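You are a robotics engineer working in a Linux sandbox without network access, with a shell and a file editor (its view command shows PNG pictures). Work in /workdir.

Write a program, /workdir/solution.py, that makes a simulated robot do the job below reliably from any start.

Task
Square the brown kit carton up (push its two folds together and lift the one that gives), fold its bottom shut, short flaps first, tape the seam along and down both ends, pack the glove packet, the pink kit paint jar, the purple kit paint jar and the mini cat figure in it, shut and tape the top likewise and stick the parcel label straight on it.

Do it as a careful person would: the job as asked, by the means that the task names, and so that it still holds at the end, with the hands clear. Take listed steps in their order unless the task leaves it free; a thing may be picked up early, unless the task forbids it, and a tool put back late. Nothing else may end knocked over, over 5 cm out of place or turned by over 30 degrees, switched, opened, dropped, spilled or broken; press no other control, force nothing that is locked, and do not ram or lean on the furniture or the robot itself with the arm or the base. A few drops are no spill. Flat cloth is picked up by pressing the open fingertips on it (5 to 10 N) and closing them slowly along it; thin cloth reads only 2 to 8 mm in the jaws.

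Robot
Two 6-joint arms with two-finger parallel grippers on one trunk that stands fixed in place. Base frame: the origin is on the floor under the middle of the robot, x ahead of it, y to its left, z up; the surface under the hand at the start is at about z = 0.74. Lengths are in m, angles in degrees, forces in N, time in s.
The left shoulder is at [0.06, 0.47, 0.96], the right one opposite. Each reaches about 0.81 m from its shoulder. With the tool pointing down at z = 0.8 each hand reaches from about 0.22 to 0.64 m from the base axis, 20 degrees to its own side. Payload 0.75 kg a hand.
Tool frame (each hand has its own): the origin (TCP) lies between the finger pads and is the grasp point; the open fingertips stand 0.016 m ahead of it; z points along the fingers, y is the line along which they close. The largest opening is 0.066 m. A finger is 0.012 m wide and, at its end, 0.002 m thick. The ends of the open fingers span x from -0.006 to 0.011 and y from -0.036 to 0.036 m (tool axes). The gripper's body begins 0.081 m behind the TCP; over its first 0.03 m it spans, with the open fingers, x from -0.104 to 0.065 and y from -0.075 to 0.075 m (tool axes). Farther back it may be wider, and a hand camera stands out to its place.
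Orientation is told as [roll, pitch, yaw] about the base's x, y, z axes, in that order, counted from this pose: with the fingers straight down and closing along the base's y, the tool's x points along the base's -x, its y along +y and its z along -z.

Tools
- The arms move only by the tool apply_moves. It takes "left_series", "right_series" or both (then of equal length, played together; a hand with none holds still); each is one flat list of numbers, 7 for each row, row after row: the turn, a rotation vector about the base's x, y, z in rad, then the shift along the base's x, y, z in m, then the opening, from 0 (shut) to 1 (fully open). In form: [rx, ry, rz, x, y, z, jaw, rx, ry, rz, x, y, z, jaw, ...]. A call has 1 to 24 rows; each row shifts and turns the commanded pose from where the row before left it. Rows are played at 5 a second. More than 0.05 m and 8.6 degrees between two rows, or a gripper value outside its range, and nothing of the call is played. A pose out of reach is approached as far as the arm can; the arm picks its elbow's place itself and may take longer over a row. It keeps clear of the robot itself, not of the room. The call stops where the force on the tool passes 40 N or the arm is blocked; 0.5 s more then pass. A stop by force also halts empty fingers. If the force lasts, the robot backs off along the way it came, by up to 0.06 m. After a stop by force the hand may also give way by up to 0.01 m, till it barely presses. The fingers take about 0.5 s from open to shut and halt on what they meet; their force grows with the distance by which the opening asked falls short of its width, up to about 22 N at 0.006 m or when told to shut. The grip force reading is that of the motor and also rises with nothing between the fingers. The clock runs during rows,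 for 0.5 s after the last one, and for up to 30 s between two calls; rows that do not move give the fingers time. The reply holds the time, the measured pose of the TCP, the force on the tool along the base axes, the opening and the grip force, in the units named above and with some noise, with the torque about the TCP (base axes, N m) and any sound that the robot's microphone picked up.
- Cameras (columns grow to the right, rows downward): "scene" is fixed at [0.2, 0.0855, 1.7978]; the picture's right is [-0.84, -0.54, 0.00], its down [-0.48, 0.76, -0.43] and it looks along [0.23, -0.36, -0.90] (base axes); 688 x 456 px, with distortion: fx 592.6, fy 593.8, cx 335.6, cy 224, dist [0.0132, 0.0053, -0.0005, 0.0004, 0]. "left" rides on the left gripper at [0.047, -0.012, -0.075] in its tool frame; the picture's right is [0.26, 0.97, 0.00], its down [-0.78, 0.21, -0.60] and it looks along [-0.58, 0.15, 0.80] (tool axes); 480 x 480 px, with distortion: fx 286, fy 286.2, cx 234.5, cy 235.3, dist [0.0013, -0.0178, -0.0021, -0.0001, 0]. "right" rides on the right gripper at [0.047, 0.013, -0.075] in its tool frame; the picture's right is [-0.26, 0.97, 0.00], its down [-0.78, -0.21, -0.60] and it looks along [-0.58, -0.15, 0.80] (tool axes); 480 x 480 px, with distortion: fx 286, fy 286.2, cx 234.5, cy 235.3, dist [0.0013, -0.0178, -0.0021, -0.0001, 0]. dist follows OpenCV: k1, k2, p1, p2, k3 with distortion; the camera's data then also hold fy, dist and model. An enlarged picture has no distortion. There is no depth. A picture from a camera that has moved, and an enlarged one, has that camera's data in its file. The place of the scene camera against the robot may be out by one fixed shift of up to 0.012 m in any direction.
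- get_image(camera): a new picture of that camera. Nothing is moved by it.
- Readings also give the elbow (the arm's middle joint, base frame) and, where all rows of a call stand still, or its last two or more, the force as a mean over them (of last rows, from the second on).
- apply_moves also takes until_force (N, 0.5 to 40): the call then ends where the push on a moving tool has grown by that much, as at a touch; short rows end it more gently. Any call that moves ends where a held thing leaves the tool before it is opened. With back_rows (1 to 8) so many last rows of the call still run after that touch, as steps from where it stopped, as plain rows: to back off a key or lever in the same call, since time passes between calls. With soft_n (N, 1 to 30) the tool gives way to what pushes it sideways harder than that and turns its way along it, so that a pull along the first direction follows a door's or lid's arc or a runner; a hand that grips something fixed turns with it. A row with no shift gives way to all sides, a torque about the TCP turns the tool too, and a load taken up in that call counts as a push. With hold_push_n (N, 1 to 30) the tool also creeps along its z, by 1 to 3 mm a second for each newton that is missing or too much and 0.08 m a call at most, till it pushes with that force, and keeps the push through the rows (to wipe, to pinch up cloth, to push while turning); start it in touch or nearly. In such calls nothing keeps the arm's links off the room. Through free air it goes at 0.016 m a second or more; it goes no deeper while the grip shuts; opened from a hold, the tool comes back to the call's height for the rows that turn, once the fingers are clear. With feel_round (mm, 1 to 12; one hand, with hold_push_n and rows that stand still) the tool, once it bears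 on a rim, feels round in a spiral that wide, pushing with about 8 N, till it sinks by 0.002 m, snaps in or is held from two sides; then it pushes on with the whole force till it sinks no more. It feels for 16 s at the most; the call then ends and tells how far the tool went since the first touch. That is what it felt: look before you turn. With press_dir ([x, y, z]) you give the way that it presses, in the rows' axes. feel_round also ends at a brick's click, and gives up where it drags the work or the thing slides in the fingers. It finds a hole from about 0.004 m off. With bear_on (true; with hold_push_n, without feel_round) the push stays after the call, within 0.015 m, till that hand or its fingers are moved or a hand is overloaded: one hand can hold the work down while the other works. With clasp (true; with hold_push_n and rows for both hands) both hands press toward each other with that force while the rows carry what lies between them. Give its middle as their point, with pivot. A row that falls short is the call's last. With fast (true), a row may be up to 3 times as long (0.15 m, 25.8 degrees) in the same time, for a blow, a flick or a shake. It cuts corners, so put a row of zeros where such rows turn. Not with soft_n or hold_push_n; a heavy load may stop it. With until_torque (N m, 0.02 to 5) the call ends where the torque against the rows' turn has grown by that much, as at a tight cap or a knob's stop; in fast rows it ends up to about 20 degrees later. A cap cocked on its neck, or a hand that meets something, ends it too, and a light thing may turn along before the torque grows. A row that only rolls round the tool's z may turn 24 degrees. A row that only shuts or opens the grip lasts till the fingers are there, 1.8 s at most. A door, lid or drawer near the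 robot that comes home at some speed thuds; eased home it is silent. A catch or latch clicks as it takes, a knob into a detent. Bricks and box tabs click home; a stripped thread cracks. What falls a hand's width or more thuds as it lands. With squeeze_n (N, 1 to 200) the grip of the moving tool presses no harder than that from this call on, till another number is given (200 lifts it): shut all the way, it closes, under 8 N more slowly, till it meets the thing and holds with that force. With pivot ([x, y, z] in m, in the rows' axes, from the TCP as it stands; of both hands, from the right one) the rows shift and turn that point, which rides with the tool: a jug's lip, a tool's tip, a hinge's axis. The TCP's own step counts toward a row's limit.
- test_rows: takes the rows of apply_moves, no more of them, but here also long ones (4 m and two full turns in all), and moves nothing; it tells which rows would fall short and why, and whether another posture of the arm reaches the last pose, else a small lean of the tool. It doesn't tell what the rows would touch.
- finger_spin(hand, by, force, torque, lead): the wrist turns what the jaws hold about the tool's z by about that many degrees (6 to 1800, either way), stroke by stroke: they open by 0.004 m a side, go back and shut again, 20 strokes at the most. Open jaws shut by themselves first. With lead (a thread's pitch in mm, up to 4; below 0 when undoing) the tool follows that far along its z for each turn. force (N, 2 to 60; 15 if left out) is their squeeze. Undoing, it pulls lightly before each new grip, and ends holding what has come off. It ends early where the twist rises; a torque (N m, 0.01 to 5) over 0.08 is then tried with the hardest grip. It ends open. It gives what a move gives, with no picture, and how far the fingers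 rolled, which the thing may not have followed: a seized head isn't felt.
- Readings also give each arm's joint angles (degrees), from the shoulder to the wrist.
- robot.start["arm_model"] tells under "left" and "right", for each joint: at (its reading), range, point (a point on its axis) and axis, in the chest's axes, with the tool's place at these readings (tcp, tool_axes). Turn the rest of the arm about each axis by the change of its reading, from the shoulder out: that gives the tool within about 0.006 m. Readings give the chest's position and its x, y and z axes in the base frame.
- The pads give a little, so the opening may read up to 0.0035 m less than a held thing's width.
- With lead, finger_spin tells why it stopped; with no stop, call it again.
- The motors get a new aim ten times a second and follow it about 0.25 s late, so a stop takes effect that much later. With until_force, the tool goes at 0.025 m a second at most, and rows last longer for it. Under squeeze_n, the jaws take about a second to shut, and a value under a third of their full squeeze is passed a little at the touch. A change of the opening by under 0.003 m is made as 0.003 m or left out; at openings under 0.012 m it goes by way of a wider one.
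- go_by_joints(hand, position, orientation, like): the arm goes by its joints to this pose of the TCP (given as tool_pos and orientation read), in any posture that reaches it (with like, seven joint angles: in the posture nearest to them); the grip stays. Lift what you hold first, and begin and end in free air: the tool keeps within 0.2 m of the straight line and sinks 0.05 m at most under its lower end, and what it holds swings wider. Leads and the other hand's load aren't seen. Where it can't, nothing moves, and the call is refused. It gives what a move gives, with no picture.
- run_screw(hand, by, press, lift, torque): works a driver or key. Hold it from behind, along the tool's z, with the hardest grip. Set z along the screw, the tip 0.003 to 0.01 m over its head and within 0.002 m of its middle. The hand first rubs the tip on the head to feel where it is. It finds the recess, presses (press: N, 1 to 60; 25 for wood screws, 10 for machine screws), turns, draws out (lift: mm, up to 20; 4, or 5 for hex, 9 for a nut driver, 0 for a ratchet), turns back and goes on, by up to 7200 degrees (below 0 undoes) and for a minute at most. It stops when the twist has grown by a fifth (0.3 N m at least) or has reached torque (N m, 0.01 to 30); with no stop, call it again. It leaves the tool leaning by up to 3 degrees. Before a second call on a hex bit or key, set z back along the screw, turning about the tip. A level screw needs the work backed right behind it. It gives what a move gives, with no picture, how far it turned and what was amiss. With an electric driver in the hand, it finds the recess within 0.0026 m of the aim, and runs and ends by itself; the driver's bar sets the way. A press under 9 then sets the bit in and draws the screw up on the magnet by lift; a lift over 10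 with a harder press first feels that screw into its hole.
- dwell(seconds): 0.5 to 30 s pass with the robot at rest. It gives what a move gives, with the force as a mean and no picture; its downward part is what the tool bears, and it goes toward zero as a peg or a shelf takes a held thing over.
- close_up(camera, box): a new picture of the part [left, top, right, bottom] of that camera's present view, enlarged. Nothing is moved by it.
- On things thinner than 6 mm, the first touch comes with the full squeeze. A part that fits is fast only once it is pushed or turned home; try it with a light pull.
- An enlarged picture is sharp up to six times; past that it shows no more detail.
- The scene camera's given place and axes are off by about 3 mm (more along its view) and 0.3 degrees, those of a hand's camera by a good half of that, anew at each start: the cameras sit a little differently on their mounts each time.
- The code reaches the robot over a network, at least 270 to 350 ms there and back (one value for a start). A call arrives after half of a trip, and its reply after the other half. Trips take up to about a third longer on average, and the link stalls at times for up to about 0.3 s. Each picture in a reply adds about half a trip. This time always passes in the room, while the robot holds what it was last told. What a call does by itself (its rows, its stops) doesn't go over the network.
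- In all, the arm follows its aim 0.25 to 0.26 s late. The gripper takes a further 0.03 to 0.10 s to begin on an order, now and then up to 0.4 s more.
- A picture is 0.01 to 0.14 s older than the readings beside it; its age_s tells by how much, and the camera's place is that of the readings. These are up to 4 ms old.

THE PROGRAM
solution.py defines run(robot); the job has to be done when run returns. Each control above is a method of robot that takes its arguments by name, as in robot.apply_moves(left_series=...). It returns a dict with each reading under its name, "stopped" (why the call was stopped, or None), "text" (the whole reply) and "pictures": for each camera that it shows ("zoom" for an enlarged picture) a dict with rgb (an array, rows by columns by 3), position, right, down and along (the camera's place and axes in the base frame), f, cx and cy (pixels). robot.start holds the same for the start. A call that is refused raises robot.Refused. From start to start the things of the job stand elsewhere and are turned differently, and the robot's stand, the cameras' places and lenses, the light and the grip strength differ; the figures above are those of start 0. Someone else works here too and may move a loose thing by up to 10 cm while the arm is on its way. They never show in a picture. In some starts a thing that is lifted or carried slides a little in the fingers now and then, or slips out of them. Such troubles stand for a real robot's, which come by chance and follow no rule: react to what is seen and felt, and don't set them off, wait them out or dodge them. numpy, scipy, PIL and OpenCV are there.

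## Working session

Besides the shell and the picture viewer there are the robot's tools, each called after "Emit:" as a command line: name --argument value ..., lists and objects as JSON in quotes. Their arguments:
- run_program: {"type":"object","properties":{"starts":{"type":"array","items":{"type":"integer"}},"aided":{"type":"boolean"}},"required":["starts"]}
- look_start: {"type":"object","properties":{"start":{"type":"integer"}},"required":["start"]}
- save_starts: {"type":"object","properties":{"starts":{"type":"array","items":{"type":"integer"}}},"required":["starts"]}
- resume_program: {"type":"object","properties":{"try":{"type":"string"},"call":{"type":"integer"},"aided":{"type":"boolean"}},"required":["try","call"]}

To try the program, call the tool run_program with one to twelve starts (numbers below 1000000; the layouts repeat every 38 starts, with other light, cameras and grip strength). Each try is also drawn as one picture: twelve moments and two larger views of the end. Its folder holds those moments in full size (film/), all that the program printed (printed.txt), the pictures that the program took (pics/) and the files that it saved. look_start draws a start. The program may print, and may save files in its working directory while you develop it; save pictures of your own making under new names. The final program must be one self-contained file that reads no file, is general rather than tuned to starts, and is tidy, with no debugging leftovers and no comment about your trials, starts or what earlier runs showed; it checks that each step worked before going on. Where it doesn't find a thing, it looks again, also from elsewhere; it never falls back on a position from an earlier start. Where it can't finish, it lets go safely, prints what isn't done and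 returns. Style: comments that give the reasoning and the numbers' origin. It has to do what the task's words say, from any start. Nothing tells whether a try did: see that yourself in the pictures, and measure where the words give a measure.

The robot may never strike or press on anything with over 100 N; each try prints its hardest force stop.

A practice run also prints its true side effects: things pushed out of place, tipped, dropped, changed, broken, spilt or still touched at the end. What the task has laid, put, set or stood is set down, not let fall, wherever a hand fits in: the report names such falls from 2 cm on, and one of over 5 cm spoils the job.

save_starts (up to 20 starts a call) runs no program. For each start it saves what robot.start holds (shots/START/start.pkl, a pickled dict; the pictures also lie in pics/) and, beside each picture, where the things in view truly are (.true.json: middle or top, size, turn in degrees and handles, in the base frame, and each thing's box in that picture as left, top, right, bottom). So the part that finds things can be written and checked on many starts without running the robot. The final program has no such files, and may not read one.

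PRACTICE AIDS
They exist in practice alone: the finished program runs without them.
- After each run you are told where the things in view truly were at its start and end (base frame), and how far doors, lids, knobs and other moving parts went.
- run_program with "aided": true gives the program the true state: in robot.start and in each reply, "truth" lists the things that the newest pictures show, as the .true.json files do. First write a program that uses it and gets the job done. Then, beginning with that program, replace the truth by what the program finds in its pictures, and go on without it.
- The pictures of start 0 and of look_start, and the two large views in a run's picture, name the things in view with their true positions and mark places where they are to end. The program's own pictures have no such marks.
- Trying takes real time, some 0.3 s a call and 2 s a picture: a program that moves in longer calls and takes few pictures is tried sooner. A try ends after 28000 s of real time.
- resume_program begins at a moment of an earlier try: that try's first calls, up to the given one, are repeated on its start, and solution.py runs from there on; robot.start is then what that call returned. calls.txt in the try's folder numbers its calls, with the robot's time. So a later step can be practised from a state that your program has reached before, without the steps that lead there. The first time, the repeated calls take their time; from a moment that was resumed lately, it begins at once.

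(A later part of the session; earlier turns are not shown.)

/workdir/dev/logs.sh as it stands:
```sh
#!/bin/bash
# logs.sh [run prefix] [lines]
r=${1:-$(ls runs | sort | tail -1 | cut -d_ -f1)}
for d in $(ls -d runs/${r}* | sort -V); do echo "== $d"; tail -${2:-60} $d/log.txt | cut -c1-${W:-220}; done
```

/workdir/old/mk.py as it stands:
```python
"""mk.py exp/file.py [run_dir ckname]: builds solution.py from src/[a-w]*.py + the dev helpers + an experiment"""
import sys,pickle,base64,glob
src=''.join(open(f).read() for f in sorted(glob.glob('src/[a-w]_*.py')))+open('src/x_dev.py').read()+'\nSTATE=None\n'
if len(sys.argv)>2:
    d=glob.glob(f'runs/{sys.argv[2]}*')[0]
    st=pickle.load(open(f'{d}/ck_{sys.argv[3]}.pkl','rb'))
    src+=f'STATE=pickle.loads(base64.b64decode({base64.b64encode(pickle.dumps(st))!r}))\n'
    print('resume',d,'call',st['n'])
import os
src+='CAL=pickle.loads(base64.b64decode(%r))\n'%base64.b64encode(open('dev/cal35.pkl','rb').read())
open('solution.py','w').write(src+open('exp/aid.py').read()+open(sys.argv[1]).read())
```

Emit:
resume_program --try "084_start7" --call 316 --aided true

```text
start 7: the program ran to its end; ended at 783 s after 144 calls; force stops 0; side effects: kit carton back bottom is still touched; kit carton front bottom is still touched; pk gun is still touched; picture: runs/093_start7/film.png
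truly, at the start (base frame, m): brown kit carton middle [0.417, -0.251, 0.742], turned -78.0 degrees; glove packet middle [0.494, -0.038, 0.753], turned 94.0 degrees; brown kit carton inside top [0.374, -0.26, 0.818], turned -78.0 degrees; kit paint jar middle [0.52, 0.164, 0.765], turned -27.0 degrees; kit paint jar middle [0.619, -0.094, 0.765], turned -123.0 degrees; mini cat figure middle [0.375, 0.024, 0.778], turned 122.0 degrees; parcel label middle [0.617, 0.068, 0.815], turned -84.0 degrees; brown kit carton left wall middle [0.41, -0.217, 0.748], turned to 2.0 degrees (shut 90.0, open 0.0); brown kit carton left bottom flap middle [0.327, -0.234, 0.748], turned to 0.0 degrees (shut 90.0, open 0.0); brown kit carton front bottom flap middle [0.33, -0.269, 0.742], turned to 0.0 degrees (shut 90.0, open 0.0); brown kit carton back wall middle [0.448, -0.398, 0.751], turned to 178.0 degrees (shut 90.0, open 0.0); brown kit carton back bottom flap middle [0.361, -0.416, 0.751], turned to 0.0 degrees (shut 90.0, open 0.0); brown kit carton left top flap middle [0.493, -0.199, 0.748], turned to 0.0 degrees (shut 90.0, open 0.0); brown kit carton front top flap middle [0.504, -0.233, 0.742], turned to 0.0 degrees (shut 90.0, open 0.0); brown kit carton back top flap middle [0.535, -0.38, 0.751], turned to 0.0 degrees (shut 90.0, open 0.0); red tape gun middle [0.487, -0.636, 0.769], turned -10.0 degrees
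truly, at the end (base frame, m): brown kit carton middle [0.323, -0.2, 0.866], turned -43.0 degrees; glove packet middle [0.6, 0.35, 0.753], turned -151.0 degrees; brown kit carton inside top [0.375, -0.144, 0.911], turned -43.0 degrees; kit paint jar middle [0.37, 0.375, 0.765], turned 12.0 degrees; kit paint jar middle [0.453, 0.303, 0.765], turned 26.0 degrees; mini cat figure middle [0.453, 0.377, 0.778], turned 145.0 degrees; parcel label middle [0.617, 0.068, 0.815], turned -84.0 degrees; brown kit carton back bottom flap middle [0.407, -0.121, 0.917], turned to 90.4 degrees (shut 90.0, open 0.0); brown kit carton front bottom flap middle [0.349, -0.172, 0.917], turned to 90.3 degrees (shut 90.0, open 0.0); brown kit carton left bottom flap middle [0.323, -0.097, 0.913], turned to 90.7 degrees (shut 90.0, open 0.0); red tape gun middle [0.193, 0.027, 1.073], turned -45.0 degrees; brown kit carton right bottom flap middle [0.432, -0.196, 0.911], turned to 93.3 degrees (shut 90.0, open 0.0); brown kit carton back wall middle [0.433, -0.093, 0.866], turned to 92.6 degrees (shut 90.0, open 0.0); brown kit carton left wall middle [0.297, -0.069, 0.866], turned to 87.4 degrees (shut 90.0, open 0.0); brown kit carton right wall middle [0.459, -0.223, 0.866], turned to 87.4 degrees (shut 90.0, open 0.0); brown kit carton back top flap middle [0.433, -0.093, 0.778], turned to 0.2 degrees (shut 90.0, open 0.0)
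truly, parts that move: brown kit carton left wall turns from 90 (shut) to 0 (open) degrees: 2 at the start, 2 to 89.2 on the way, 87.4 at the end; brown kit carton left bottom flap turns from 90 (shut) to 0 (open) degrees: 0 at the start, 0 to 90.7 on the way, 90.7 at the end; brown kit carton front bottom flap turns from 90 (shut) to 0 (open) degrees: 0 at the start, -1.4 to 90.3 on the way, 90.3 at the end; brown kit carton back wall turns from 90 (shut) to 0 (open) degrees: 178 at the start, 90.8 to 178 on the way, 92.6 at the end; brown kit carton back bottom flap turns from 90 (shut) to 0 (open) degrees: 0 at the start, -1.1 to 90.4 on the way, 90.4 at the end; brown kit carton left top flap turns from 90 (shut) to 0 (open) degrees: 0 at the start, -0.2 to 0 on the way, -0.2 at the end; brown kit carton front top flap turns from 90 (shut) to 0 (open) degrees: 0 at the start, 0 to 4.7 on the way, 1.3 at the end; brown kit carton back top flap turns from 90 (shut) to 0 (open) degrees: 0 at the start, -0.2 to 4 on the way, 0.2 at the end
```

```bash
cd /workdir; W=260 dev/logs.sh
```

```text
== runs/093_start7
resumed 316 ['survey', 'clear_table', 'square_up', 'shut_bottom']
316 best seal>fold_long>bend left [0.0, -40.0, -20.0, -0.6] 4
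316 best seal>fold_long>bend right [0.0, -40.0, 270.0, 0.0] 4
335 seal [389, -141, 917] h136.8 sk2.5 n90 f93 l50 r53 d[4, 5],2
345 gun w21.8 [0, 4, 0]
406 near [30, -4, 11] in hand [0, 2, 0] [1, 4, -4] box [-1, 2, 0]
407 N -5 12  [-1, -7, 9] in hand [-1, 2, 0] [2, 5, -4] box [-1, 2, 0]
408 N -5 0  [-9, -7, 2] in hand [0, 2, -1] [1, 3, -5] box [-1, 2, 0]
409 N -5 -6  [-9, -7, 1] in hand [0, 2, -1] [1, 0, -5] box [-1, 2, 0]
410 N -5 -12 ['rip'] [-10, -7, 2] in hand [0, 2, -3] [0, -3, -5] box [-1, 2, 0]
411 N -12 -16 ['rip'] [-19, 0, 1] in hand [1, 0, -4] [-2, -8, 2] box [-1, 2, 0]
412 N -19 -16  [-24, 0, 2] in hand [2, -1, -5] [-3, -12, 3] box [-1, 2, 0]
413 N -26 -16  [-33, 1, 1] in hand [2, -1, -5] [-2, -11, 4] box [-1, 2, 0]
414 N -33 -16 ['rip'] [-40, 1, 0] in hand [2, -1, -4] [-2, -10, 3] box [-1, 2, 0]
459 tape  F -31 -24 -3 S -99 -82 -58 -41 -25 -8 9 35 53 71 88 S N -5 -12 -33 N -24 N -31 -17 N -31 -17 N | lat,rot [-9, -9] [4, 4]
TROUBLE seal_bottom Trouble('the tape does not stick to the end of the carton') seal_bottom>seal>tape>tape>tape_up 
```

```bash
cd /workdir; ls; wc -l src/*.py; cat src/i_tape.py
```

```text
dev
exp
old
pics
runs
shots
solution.py
src
src_old
start0
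v
   277 src/a_geom.py
   260 src/b_motion.py
   279 src/c_vision.py
    88 src/d_carton.py
   257 src/e_eyes.py
   137 src/g_fold.py
   137 src/h_pack.py
   164 src/i_tape.py
   157 src/j_open.py
   130 src/k_job.py
   163 src/x_dev.py
  2049 total
# ---------------------------------------------------------------- taping
# The gun's frame lies in the middle of its roll: x points to its head, and z is up as it lies
# on the table. Its measures are from close-ups. The fingers lean by 45 degrees, so that a
# longer part of their pads bears on the handle and the gun doesn't droop. The hand's camera is
# toward the roll: that way the wrist can turn the gun from one end of the carton to the other.

ROLLER, ROLLER_RADIUS = vec(0.105, -0.06, 0), 0.012
GUN_HOLD = tool((-0.083, -0.0245, -0.01), X - Z, -Y)
RING = np.array([[cos(a), sin(a), 0] for a in range(0, 360, 12)])
GUN_POINTS = np.vstack([ring + z * Z for z in (-0.029, 0, 0.029) for ring in (0.054 * RING, ROLLER + 0.012 * RING[::3])]
                       + [np.linspace((-0.06, y, z), (-0.187, y, z), 10) for y in (-0.035, -0.012) for z in (-0.015, 0.015)]
                       + [np.linspace((0.04, -0.01, z), (0.094, -0.033, z), 5) for z in (-0.029, 0.029)])
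# The faces that the tape runs over: where the roller's axle is at their upper edge or middle,
# the way along it, and the outward normal.
END, TOP = LENGTH / 2 + BOARD + ROLLER_RADIUS, BOARD + ROLLER_RADIUS
FAR_END, SEAM, NEAR_END = (-END * X, Z, -X), (TOP * Z, X, Z), (END * X, Z, X)
UPRIGHT_GUN = 80  # at this slope the fingers are right over the roller


class Taper(Packer):
    def take_gun(self):
        T = self.places[GUN] @ GUN_HOLD
        self.travel('right', shifted(T, 0.07 * Z), self.around([GUN]), 0.05)
        self.settle('right')
        self.descend('right', T)
        self.grip('right', 0.028, rest=1)
        self.grip('right', 0, rest=3, squeeze_n=200)
        self.gun_home = self.places.pop(GUN)
        self.right.load = at(inv(GUN_HOLD), GUN_POINTS)
        self.shift('right', 0.08 * Z)

    def return_gun(self):
        T = self.gun_home @ GUN_HOLD
        self.travel('right', shifted(T, 0.07 * Z), self.around())
        self.settle('right')
        self.move({'right': shifted(T, -0.002 * Z)}, speed=0.04)
        self.grip('right', 0.05, rest=2)
        self.right.load = np.zeros((0, 3))
        self.places[GUN] = self.gun_home
        self.shift('right', 0.07 * Z)

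    def hold_seam(self):
        """Presses both long flaps shut near their near end, with one finger on each."""
        box, axes = self.box, self.box.frame[:3, :3]

        def tips(angle):
            return box.on_flap('left', angle, 0.058, -0.06), box.on_flap('right', angle, 0.058, 0.06)

        def place(lean, sign, angle, rise=0.0):
            return fingers(np.mean(tips(angle), 0) + rise * Z, -axes @ (Z + X * tan(lean)), sign * axes @ Y)

        way = self.best('left', lambda *way: [place(*way, 50, 0.03), place(*way, 90)],
                        product((30, 40, 46), (1, -1)), self.around(SIDES), 0.05)
        self.travel('left', place(*way, 50, 0.03), self.around(), 0.064)
        self.settle('left')
        for angle, rise in ((53, 0), (65, 0), (78, 0), (90, 0), (90, -0.015)):
            self.move({'left': place(*way, angle, rise)}, speed=0.05, jaws={'left': norm(np.subtract(*tips(angle))) - 0.002})
        box.flaps.update(left=90, right=90)

    def gun_on(self, face, along, slope, off=0.0):
        """The tool's pose with the roller that far along a face and off it; slope is the angle by
        which the handle rises from the direction of the near end."""
        origin, way, out = face
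        handle = X * cos(slope) + Z * sin(slope)
        R = np.column_stack([-handle, np.cross(handle, Y), Y])
        return self.box.frame @ pose(origin + way * along + out * off - R @ ROLLER, R) @ GUN_HOLD

    def roll(self, face, along, slope, off):
        """Goes there, makes up for the lag along the face and gives the sounds that were heard."""
        T = self.gun_on(face, along, slope, off)
        self.move({'right': shifted(T, self.extra)}, speed=0.06)
        if self.right.width < 0.015:
            raise Trouble('the tape gun has slipped out of the fingers')
        self.short = at(T @ inv(GUN_HOLD), ROLLER) - at(self.right.tcp @ inv(GUN_HOLD), ROLLER)
        out = self.box.frame[:3, :3] @ face[2]
        self.extra = self.extra + 0.6 * (self.short - out * (out @ self.short) * (off < 0.01))
        self.extra *= min(1, 0.015 / max(norm(self.extra), 1e-9))
        sounds, self.heard = self.heard, []
        return sounds

    def slope_for(self, face, slopes):
        """The flatter the gun points at a wall, the less the push turns it in the jaws."""
        def room(slope):
            path = [self.gun_on(face, along, slope) for along in (0.02, -0.055)]
            return self.rate('right', [path], self.things(), self.right.width, [HOME['left']], 0.015)[0]

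        return max(slopes, key=room)

    def tape_up(self, face, slope):
        """Tapes up an end, which takes three rips, and round its edge. The gun yields downward
        under the push, by about as much as it is pressed, so the stroke may have to go on high."""
        for press in (0.018, 0.023, 0.028):
            rips = 0
            self.roll(face, -0.052, slope, 0.015)
            for along in np.arange(-0.052, press + 0.01, 0.007):
                for sound in self.roll(face, along, slope, -press):
                    rips = rips + 1 if sound == 'rip' else 0
                if rips >= 3:
                    self.roll(face, along + 0.02, slope, -press)
                    self.roll(face, along + 0.048, slope, -0.008)
                    return
            self.roll(face, 0.045, slope, 0.02)
        raise Trouble('the tape does not stick to the end of the carton')

    def tape_seam(self, start, end):
        """Rolls along with the hand held 10 mm off its aim, which is 5 to 15 N. Where the tape snaps
        or stays silent, it goes back and presses harder; such a patch has a snap of its own."""
        for patch, bearing in enumerate((0.01, 0.012, 0.014)):
            good, press = start, bearing - 0.002
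            for along in np.r_[start, np.linspace(start, end, int((end - start) / 0.009) + 2)]:
                sounds = self.roll(SEAM, along, UPRIGHT_GUN, -press)
                press = np.clip(press + 0.7 * (bearing + self.short[2]), bearing - 0.005, bearing + 0.006)
                if along > good + 0.04 or 'snap' in sounds and not (patch and along < start + 0.01):
                    break
                good = along if sounds else good
            else:
                return
            start = max(good - 0.035, -0.108)
            self.shift('right', 0.028 * Z)
            self.roll(SEAM, start, UPRIGHT_GUN, 0.012)
        raise Trouble('the tape does not stick to the seam')

    def tape_down(self, slope):
        """Takes the strip on down the near end, and tells whether it stuck. The push grows only till
        the tape is heard, which has to be before the gun has yielded by 2 cm."""
        sounds = self.roll(NEAR_END, -0.005, slope, 0.012)
        for press in (0, 0.006, 0.012, 0.018, 0.024):
            sounds += self.roll(NEAR_END, -0.005, slope, -press)
            if sounds:
                break
        for along in np.arange(-0.012, -0.062, -0.007):
            # A roller that has caught on the edge stays behind.
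            if sounds in (['rip'], ['rip'] * 2) and self.short[2] > -0.01:
                sounds += self.roll(NEAR_END, along, slope, -max(press, 0.012) - 0.004)
        self.shift('right', 0.035 * self.box.frame[:3, 0], speed=0.06)
        return sounds == ['rip'] * 3

    def tape(self):
        """Lays one strip up the far end, along the seam and down the near end. Its way is checked
        by ear: it rips once for each 2 cm that stick, and snaps where it starts anew after a gap."""
        first, last = self.slope_for(FAR_END, (142, 135, 128, 121)), self.slope_for(NEAR_END, (25, 31, 37))
        self.extra = np.zeros(3)
        self.travel('right', self.gun_on(FAR_END, -0.052, first, 0.025), self.around())
        self.settle('right')
        self.tape_up(FAR_END, first)
        self.roll(SEAM, -0.1, 110, 0.025)
        self.roll(SEAM, -0.099, UPRIGHT_GUN, 0.012)
        self.tape_seam(-0.099, 0)
        # The tape and the roller now hold the flaps, and the left hand can give up the seam.
        self.back_off('left', by=0.05)
        self.go_home('left')
        self.tape_seam(0, 0.115)
        self.roll(SEAM, 0.115, UPRIGHT_GUN, 0.012)
        self.roll(NEAR_END, 0.03, last, 0.012)
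        # Held down in line with the gun's push, the carton doesn't swing away from it.
        self.pin([vec(x, 0, BOARD) for x in (0, 0.025)], (20, 35, 45), range(0, 360, 45), SIDES,
                 [self.gun_on(NEAR_END, along, last, -0.015) for along in (0.05, -0.05)], 0.03)
        if not self.tape_down(last):
            self.tape_up(NEAR_END, last)
        # The blade cuts the tape once the roller is 9 cm from the last place where it sticks.
        self.roll(NEAR_END, 0.125, last + 15, 0.02)
        self.back_off('left', by=0.06)
```

```bash
cd /workdir; cat src/k_job.py; cat src/x_dev.py; cat exp/f3.py; cat dev/mk.py
```

```text
# ---------------------------------------------------------------- the job
# The gun reaches both ends and the seam only with the carton near one place and heading. It is
# turned over where both hands meet its long walls head on, and packed where the left hand
# comes down into it upright.

TAPING = (0.375, -0.16, 131)
CLASP = 0.078  # how far below the shut bottom the hands hold the carton: level with its weight
LABEL_LENGTH, LABEL_SPOT = 0.114, vec(0, -0.037, BOARD)  # beside the seam, as the leaflet shows


class Job(Opener):
    def shut_bottom(self):
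        self.stand_up(standing(max(0.335, self.front + 0.065), -0.07, UPSIDE_DOWN, 92))
        # Pushed next to the wall that is held, the first flap squares the carton instead of shearing it.
        self.box.frame = self.box.frame @ pose(-X * sin(self.box.skew) * WIDTH / 2)
        self.box.skew = 0
        self.bend({'left': 'near'}, (0, 15, 30, 45, 60, 75, 90, 100), 0.063, (15, 5), -0.055 * Y)
        self.fold_short('left', 'near', 162, -0.03 * Y)
        self.let_go('right')
        self.find_box()
        self.pinch('left', 'right', leans=(-24, -12, -34))
        self.fold_short('right', 'far')
        self.let_go('left')
        self.find_box()
        taping = [standing(*TAPING[:2], UPSIDE_DOWN, TAPING[2])]
        self.pinch('right', 'right', taping)
        self.drag(['right'], taping)
        self.let_go('right')
        self.find_box()

    def seal(self):
        self.fold_long()
        self.find_box()
        self.take_gun()
        self.hold_seam()
        self.tape()
        self.return_gun()
        self.find_box()

    def clasp(self, side, frame, pitch, off):
        """The open tool with its fingertips on a long wall; frame lies between the two hands."""
        out = SIDES[side][0]
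        return frame @ fingers(out * (WIDTH / 2 + BOARD + off), -out * cos(pitch) - Z * sin(pitch), X if side == 'left' else -X)

    def flip_stations(self, frame):
        """The frames between the hands as the carton goes over, each with the fingers' pitch. They
        always point down by 12 degrees at the table, to keep the hands off it, and never by more."""
        start = frame @ pose(-CLASP * Z)
        middle = standing(0.4, frame[1, 3], 0.92, 178)
        end = standing(0.39, frame[1, 3], UPRIGHT - HEIGHT + CLASP + 0.008, 178) @ pose(R=rot(Y, 180))
        rolls = [(middle @ pose(R=rot(Y, roll)), 12 * cos(roll)) for roll in range(0, 181, 15)]
        return [(start, 12), (shifted(start, 0.02 * Z), 12)] + rolls + [(end, -12)]

    def flip_room(self, frame):
        stations = self.flip_stations(frame)
        paths = {side: [self.clasp(side, K, pitch, 0) for K, pitch in stations[::3]] + [self.clasp(side, *stations[-1], 0.03)]
                 for side in HANDS}
        return min(self.rate(side, [path], self.around(SIDES), 0.06)[0] for side, path in paths.items())

    def flip(self):
        goal = max((standing(x, y, UPSIDE_DOWN, 178) for x in (0.38,) for y in (-0.13, -0.16)), key=self.flip_room)
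        self.slide({'left': vec(0.095, -0.06, BOARD), 'right': vec(-0.08, 0.062, BOARD)}, goal)
        self.find_box()
        stations = self.flip_stations(self.box.frame)
        for side in HANDS:
            self.travel(side, self.clasp(side, *stations[0], 0.02), self.around(), 0.06)
        self.settle(*HANDS)
        self.move({side: self.clasp(side, *stations[0], -0.018) for side in HANDS}, speed=0.04)
        self.move({side: [self.clasp(side, *station, -0.018) for station in stations[1:]] for side in HANDS}, speed=0.08, turn=25)
        self.lower(HANDS, 2.5, 0.02)
        self.move({side: self.clasp(side, shifted(stations[-1][0], -0.006 * Z), -12, 0.03) for side in HANDS}, speed=0.04)
        self.box = Box(standing(*stations[-1][0][:2, 3], UPRIGHT, 178))
        self.find_box()

    def fill(self):
        self.splay()
        self.find_box()
        packing = standing(max(0.315, self.front + 0.055), -0.035, UPRIGHT, 90)
        taping = standing(*TAPING[:2], UPRIGHT, TAPING[2])
        self.shift_box([taping, packing])
        self.go_home('right')
        self.pack()
        self.shift_box([taping])

    def shut_top(self):
        self.pin([vec(x, -0.079, 0.002) for x in (0, 0.02)], (30,), (0, 180), ['left'])
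        for name in ('far', 'near'):
            self.fold_short('right', name, 152)
        self.back_off('left', by=0.05)
        self.find_box()

    def take_label(self):
        feeder = self.places[FEEDER]
        inward = feeder[:3, 1]

        def path(tilt, sign):
            T = feeder @ fingers((0, 0.016 - LABEL_LENGTH / 2, 0), Y * cos(tilt) - Z * sin(tilt), sign * Z)
            return [shifted(T, -0.05 * T[:3, 2]), T]

        before, T = path(*self.best('left', path, product((20, 30), (1, -1)), self.around([FEEDER]), 0.025))
        self.travel('left', before, self.around(), 0.025)
        self.settle('left')
        self.descend('left', T, 0.04)
        self.grip('left', 0, rest=3, squeeze_n=200)
        self.shift('left', 0.06 * (Z - inward), speed=0.04)
        self.shift('left', 0.08 * Z)

    def stick_label(self):
        box = self.box.frame

        def held(angle, tilt, radius=0.096, up=0.0, back=0.0):
            tip = LABEL_SPOT + vec(radius * cos(angle) + back - LABEL_LENGTH / 2, 0, radius * sin(angle) + 0.003 + up)
            return box @ fingers(tip, -X * cos(tilt) - Z * sin(tilt), Z)

        def dab(lean, aside, turn, x, rise):
            return box @ fingers(LABEL_SPOT + vec(x, 0, rise), -(Z + Y * tan(lean) - X * tan(aside)), rot(Z, turn) @ X)

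        self.travel('left', held(32, 20, up=0.04), self.around())
        self.settle('left')
        self.move({'left': [held(32, 20, 0.094), held(20, 22, 0.095), held(10, 24), held(1, 26)]}, speed=0.035)
        way = self.best('right', lambda *way: [dab(*way, -0.02, 0.04), dab(*way, -0.02, 0.015)],
                        product((10, 25, 35), (0, 15, 30), range(0, 360, 45)), self.around(HANDS))
        self.travel('right', dab(*way, -0.02, 0.03), self.around(), 0)
        self.settle('right')
        self.move({'right': dab(*way, -0.02, -0.008)}, speed=0.04)
        self.grip('left', 0.012, rest=2)
        self.move({'left': [held(1, 26, up=0.007, back=back) for back in (0.012, 0.03)]}, speed=0.02)
        self.move({'left': held(1, 26, up=0.03, back=0.09)})
        self.move({'right': [dab(*way, *spot) for spot in ((-0.02, 0.02), (0.045, 0.02), (0.045, -0.008), (0.045, 0.05))]}, speed=0.04)
        self.go_home(*HANDS)
import pickle,warnings,base64,itertools,zlib,sys,traceback
TOPCLASS=[c for c in list(globals().values()) if isinstance(c,type) and issubclass(c,Body)][-1]
warnings.simplefilter('ignore')
V=vec; P=itertools.product
def r3(v,n=3): return np.round(np.asarray(v,float),n).tolist() if n else np.round(v).astype(int).tolist()
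def mm(v): return r3(np.asarray(v)*1e3,0)
def log(*a):
    with open('log.txt','a') as f: print(*a,file=f)
def freeze(o):
    n=type(o).__name__
    if n=='View': return ('@',n,dict(K=o.K,given=o.given,T=o.T,free=np.ones(o.free.shape,np.uint8),side=None))
    if n in ('Arm','Tube','Box'): return ('@',n,freeze(o.__dict__))
    return {k:freeze(v) for k,v in o.items()} if isinstance(o,dict) else o
def thaw(o):
    if isinstance(o,tuple) and len(o)==3 and isinstance(o[0],str) and o[0]=='@':
        n=object.__new__(globals()[o[1]]); n.__dict__.update(thaw(o[2])); return n
    return {k:thaw(v) for k,v in o.items()} if isinstance(o,dict) else o
def true_tube(T):
    """T: name -> truth entry. The flat frame (6 dof) and the angle."""
    g=lambda k:T.get('brown kit carton '+k); W=[g(w+' wall')['now'] if w!='back' else 180-g('back wall')['now'] for w in ('left','right','back') if g(w+' wall')]
    if not W: return None
    a=np.mean(W); u=V(cos(a),0,sin(a)); n=V(-sin(a),0,cos(a)); M={'front':V(0.11,0,BOARD),'back':V(0.11,0,BOARD)+0.15*u,'left':V(0,0,BOARD)+0.075*u,'right':V(0.22,0,BOARD)+0.075*u}
    O={'back':Z,'left':n,'right':-n}; A=[];B=[]
    for w,p in M.items():
        h=0.051 if w in ('front','back') else 0.047
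        for end,s in (('top',1),('bottom',-1)):
            t=g(f'{w} {end} flap')
            if t: A.append(p+s*h*Y); B.append(t['pivot'])
        t=g(w+' wall')
        if t: A.append(p+O[w]*BOARD/2); B.append(t['centre'])
    if 'brown kit carton' in T: A.append(M['front']-Z*BOARD/2); B.append(T['brown kit carton']['centre'])
    if len(A)<4: return None
    A,B=np.array(A),np.array(B); R=Rotation.align_vectors(B-B.mean(0),A-A.mean(0))[0].as_matrix()
    return Tube(pose(B.mean(0)-R@A.mean(0),R),a)
def true_box(T,like,gauge):
    t=true_tube(T)
    if t is None: return None
    t.frame=gauge@t.frame
    if isinstance(like,Tube): return t
    b=t.as_box(); end='bottom'
    if b.frame[2,2]<0: b.frame=b.frame@pose((0,0,-HEIGHT),rot(Y,180)); b.skew=-b.skew; end='top'
    if b.frame[:3,0]@like.frame[:3,0]<0: b.frame=b.frame@pose(R=rot(Z,180))
    b.flaps=dict(like.flaps); b.seen=[]
    for w in ('front','back','left','right'):
        f=T.get(f'brown kit carton {w} {end} flap')
        if f: k=min(SIDES,key=lambda k:norm(b.hinge(k,0)[:3,3]-at(gauge,f['pivot']))); b.flaps[k]=f['now']; b.seen.append(k)
    return b
def show(b):
    if b is None: return 'none'
    K=b.frame; s=f"{mm(K[:3,3])} h{heading(K[:3,0]):.1f}"+(f" tilt{np.degrees(np.arccos(min(K[2,2],1))):.0f}" if K[2,2]<0.9995 else '')
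    return s+(f" a{b.angle:.1f}" if isinstance(b,Tube) else f" sk{b.skew:.1f} "+' '.join(f"{k[0]}{v:.0f}{'' if k in getattr(b,'seen',SIDES) else '?'}" for k,v in b.flaps.items()))
class Bot(TOPCLASS):
    cheat=True; verbose=False
    def __init__(s,robot,states=()):
        st=[x for x in states if abs(x['t']-robot.start['t'])<0.02] or ([min(states,key=lambda x:np.abs(x['arms']['left'][2]['q']-np.delete(robot.start['left_joint angles'],2)).sum())] if states and robot.start['t']>0 else [])
        if st:
            s.__dict__.update(thaw(st[0])); s.robot=robot; s.left,s.right=s.arms['left'],s.arms['right']; log('resumed',s.n,s.done)
        else:
            s.n=0; s.t=0; s.truth={}; s.now={}; s.gauge=np.eye(4); s.done=[]; s.tag=''; TOPCLASS.__init__(s,robot); s.note(robot.start)
    def ck(s,name):
        pickle.dump(freeze({k:v for k,v in s.__dict__.items() if k not in ('robot','left','right','last','verbose','cheat')}),open(f'ck_{name}.pkl','wb')); open('cks.txt','a').write(f'{name} {s.n} {s.t:.0f}\n')
    def note(s,r):
        if r.get('truth') and r.get('pictures'):
            s.now={}
            for t in r['truth']: s.now[t['name']+('2' if t['name'] in s.now else '')]=t
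            s.truth.update(s.now)
        elif r.get('truth'):
            s.now={}
            for t in r['truth']: s.now[t['name']+('2' if t['name'] in s.now else '')]=t
    def call(s,name,**k):
        r=TOPCLASS.call(s,name,**k); s.n+=1; s.t=r.get('t',s.t); s.note(r); s.last=r
        extra=[l for l in r['text'].split('\n') if l and not l.startswith(('left_','right_','chest','t:','taken')) and 'joints allow' not in l and 'of its own' not in l and 'so far' not in l and ('heard' not in l or 'thud' in l) and l!=r['stopped']]
        if extra or r['stopped']: log(s.n,'!!',re.sub(r'stopped in|: the force on the tool passed its limit|\(the readings.*stop\)|; the commanded pose.*|hand|, approached as far as the arm can','',f"{r['stopped'] or ''} {extra or ''}"),s.where())
        for c,p in (r.get('pictures') or {}).items():
            p=dict(p,rgb=cv2.imencode('.png',np.asarray(p['rgb'],np.uint8))[1])
            pickle.dump(dict(pic=p,cam=k.get('camera'),state=freeze({k:v for k,v in s.__dict__.items() if k in ('arms','box','places','gauge','front','left_edge','overhead_fix','mounts','mount_fix')}),truth=r.get('truth'),tag=s.where()),open(f'shot_{s.n:04d}.pkl','wb'))
        return r
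    def where(s):
        return '>'.join(dict.fromkeys(f.name for f in traceback.extract_stack() if hasattr(TOPCLASS,f.name) and f.name not in ('call','play','move','swing','look','look_down','find_box','best')))
    def tb(s): return true_box(s.now,s.box,s.gauge)
    def say(s,tag='',hands=HANDS):
        log(s.n,tag,*[f"{h[0].upper()}{mm(s.arms[h].lag)}w{s.arms[h].width*1e3:.1f}" for h in hands],show(s.tb()))
    def rate(s,*a,**k): s.found=TOPCLASS.rate(s,*a,**k); return s.found
    def best(s,side,make,*a,**k):
        o=TOPCLASS.best(s,side,make,*a,**k); s.rate(side,[make(*o)],*a[1:4])
        if s.verbose==1 or s.found[0]<0.006: log(s.n,'best',s.where(),side,[r3(x,2) if np.ndim(x)<2 else '.' for x in o],mm(s.found[0]))
        return o
    def trace(s,*a,**k):
        s.tr=True; r=TOPCLASS.trace(s,*a,**k); s.tr=False; return r
    def move(s,*a,**k):
        r=TOPCLASS.move(s,*a,**k)
        if getattr(s,'tr',0) and s.verbose==1: s.say()
        return r
    def survey(s):
        TOPCLASS.survey(s); s.call('get_image',camera='scene'); t=true_tube(s.now)
        if t: s.gauge=s.box.frame@inv(standing(*t.frame[:2,3],TABLE,heading(t.frame[:3,0])))
        log('flat',show(s.box),'gauge',mm(at(s.gauge,(0.4,-0.1,TABLE))-V(0.4,-0.1,TABLE)),f'{heading(s.gauge[:3,0]):.1f} edges {s.front:.3f} {s.left_edge:.3f}',*[f'{n[:4]}{s.off(n)}' for n in s.places if n!=LEAFLET])
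    def true_place(s,name,like=None):
        like=s.places[name] if like is None else like
        key={PACKET:'glove packet',CAT:'mini cat figure',FEEDER:'parcel label',GUN:'red tape gun'}.get(name,'jar')
        L=[s.gauge@pose(t['centre'],rot(Z,t['yaw']))@pose((0.0365,0.009,0) if name==GUN else (0,0,0)) for k,t in s.now.items() if key in k and 'centre' in t]
        return min(L,key=lambda K:norm((K-like)[:3,3])) if L else None
    def off(s,name):
        K=s.true_place(name)
        return '?' if K is None else mm((s.places[name]-K)[:2,3])+([] if 'jar' in name else [round(wrap(heading(s.places[name][:3,0])-heading(K[:3,0]),180))])
    def check_place(s,side,name):
        r=TOPCLASS.check_place(s,side,name); (r is None or s.verbose) and log(s.n,'check',name[:4],None if r is None else 'ok',s.off(name)); return r
    def find_again(s,name):
        TOPCLASS.find_again(s,name); log(s.n,'AGAIN',name,mm(s.places[name][:3,3]),s.off(name))
    def carry(s,side,name,plan):
        r=TOPCLASS.carry(s,side,name,plan); (not r or s.verbose) and log(s.n,'carry',side,name[:4],r,mm(plan[2][:3,3]),'lean',round(np.degrees(np.arccos(min(1,-plan[0][2,2]))))); return r
    def find_box(s,*a,**k):
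        if not s.cheat: r=TOPCLASS.find_box(s,*a,**k); log(s.n,s.where(),'saw',show(s.box),'| true',show(s.tb())); return r
        s.go_home(*HANDS); K=s.box.frame; s.look_down(at(K,(0.15,0,0.03)) if isinstance(s.box,Tube) else K[:3,3],0.27 if isinstance(s.box,Tube) else 0.22); t=s.tb(); log(s.n,s.where(),show(t),'' if t is None else f'd{mm((t.frame-K)[:2,3])},{wrap(heading(t.frame[:3,0])-heading(K[:3,0])):.0f}')
        if t: t.frame=standing(*t.frame[:2,3],K[2,3],heading(t.frame[:3,0])); t.__dict__.pop('seen',0); s.box=t
    def pin_ledge(s,w,h): r=TOPCLASS.pin_ledge(s,w,h); log(s.n,'pin',*w,f'h{h*1e3:.1f} miss {r*1e3:.1f} e{s.err*1e3:.0f}',mm(s.left.lag)); return r
    def feel_table(s,*a): s.err=TOPCLASS.feel_table(s,*a); return s.err
    def pinch(s,side,name,*a,**k):
        r=TOPCLASS.pinch(s,side,name,*a,**k)
        if not 0.0015<s.arms[side].width<0.005: log(s.n,'PINCH',side,name,s.arms[side].width)
        return r
    def true_gun(s):
        t=s.now.get('red tape gun'); N=s.right.tcp@inv(GUN_HOLD)
        if not t: return None
        c,h=at(s.gauge,t['centre']),at(s.gauge,t['handles'][0])
        f=lambda p:np.r_[(N[:3,:3]@spin(p)@V(-.0936,-.0176,0)-(h-c))*1e3,np.degrees(np.arccos((N[:3,:3]@spin(p))[2,2]))-t['tilt'],p*0.01]
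        p=least_squares(f,np.ones(3)*.1).x; R=N[:3,:3]@spin(p); s.inhand=p
        return pose(c+R@V(.0365,.009,0),R)
    def gunsay(s,tag='',face=None):
        G=s.true_gun(); b=s.tb()
        if G is None or b is None: return log(s.n,tag,'?')
        N=s.right.tcp@inv(GUN_HOLD); p=at(inv(b.frame),at(G,ROLLER))
        if face: p=V((p-face[0])@face[1],p[1],(p-face[0])@face[2])
        log(s.n,tag,mm(p),'in hand',r3(s.inhand,0),mm(at(inv(N),at(G,ROLLER))-ROLLER),'box',mm(at(inv(s.box.frame),b.frame[:3,3])))
    def take_gun(s):
        TOPCLASS.take_gun(s); s.call('get_image',camera='scene'); s.true_gun() is not None and log(s.n,f'gun w{s.right.width*1e3:.1f}',r3(s.inhand,0))
    def roll(s,face,along,slope,off):
        r=TOPCLASS.roll(s,face,along,slope,off); k='FSN'[[face is f for f in (FAR_END,SEAM,NEAR_END)].index(True)]
        if s.verbose==2: s.gunsay(f'{k} {along*1e3:.0f} {off*1e3:.0f} {r or ""}',face)
        s.tag+=(' '+k if off>0.01 and s.tag[-1:]!=k else '')+''.join(f" {'' if x=='rip' else x}{along*1e3:.0f}" for x in r)
        if r and 'red tape gun' in s.now and s.tb(): G=s.true_gun(); s.lat=getattr(s,'lat',[])+[(at(inv(s.tb().frame),at(G,ROLLER))[1]*1e3,s.inhand[2])]
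        return r
    def tape(s):
        s.tag=''; s.lat=[]
        try: TOPCLASS.tape(s)
        finally: log(s.n,'tape',s.tag,*(['| lat,rot',r3(np.min(s.lat,0),0),r3(np.max(s.lat,0),0)] if s.lat else []))
    def pack(s): TOPCLASS.pack(s); s.go_home(*HANDS); s.look_down(s.box.frame[:3,3],0.15); s.inbox()
    def tape_down(s,*a):
        s.gunsay('near',NEAR_END); v=s.verbose; s.verbose=2
        try: return TOPCLASS.tape_down(s,*a) and not getattr(s,'both',0)
        finally: s.verbose=v
    def seal_bottom(s): s.seal()
    def seal_top(s): s.seal()
    def inbox(s):
        log(s.n,'in box',[(k[:5],mm(at(inv(s.box.frame)@s.gauge,V(*t['centre']))),round(wrap(t['yaw']-heading(s.box.frame[:3,0]),180)),t['tilt']) for k,t in s.now.items() if ('jar' in k or 'cat' in k or 'glove' in k) and 'centre' in t])
    def steps(s,*names):
        for n in names:
            if n in s.done: continue
            try: getattr(s,n)()
            except Exception as e: log('TROUBLE' if isinstance(e,Trouble) else 'ERROR',n,repr(e),'>'.join(f'{f.name}' for f in traceback.extract_tb(e.__traceback__)[1:]),'' if isinstance(e,Trouble) else traceback.extract_tb(e.__traceback__)[-1].line); s.call('get_image',camera='scene'); return False
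            s.done.append(n); s.ck(n)
        return True
ALL='survey clear_table square_up shut_bottom seal_bottom flip fill shut_top seal_top take_label stick_label'.split()
def run(robot):
    b=Bot(robot,STATES); b.steps(*ALL)
"""mk.py exp/file.py [run_dir ckname]...: builds solution.py from src/[a-w]*.py + the dev helpers + an experiment"""
import sys,pickle,base64,glob,zlib
src=''.join(open(f).read() for f in sorted(glob.glob('src/[a-x]_*.py'))); S=[]
for run,ck in zip(sys.argv[2::2],sys.argv[3::2]):
    for d in sorted(glob.glob(f'runs/{run}')+glob.glob(f'runs/{run}_*')):
        for f in glob.glob(f'{d}/ck_{ck}.pkl'):
            S.append(pickle.load(open(f,'rb'))); print('resume',d,'call',S[-1]['n'])
src+=f'STATES=pickle.loads(zlib.decompress(base64.b64decode({base64.b64encode(zlib.compress(pickle.dumps(S)))!r})))\n'
open('solution.py','w').write(src+open(sys.argv[1]).read())
```

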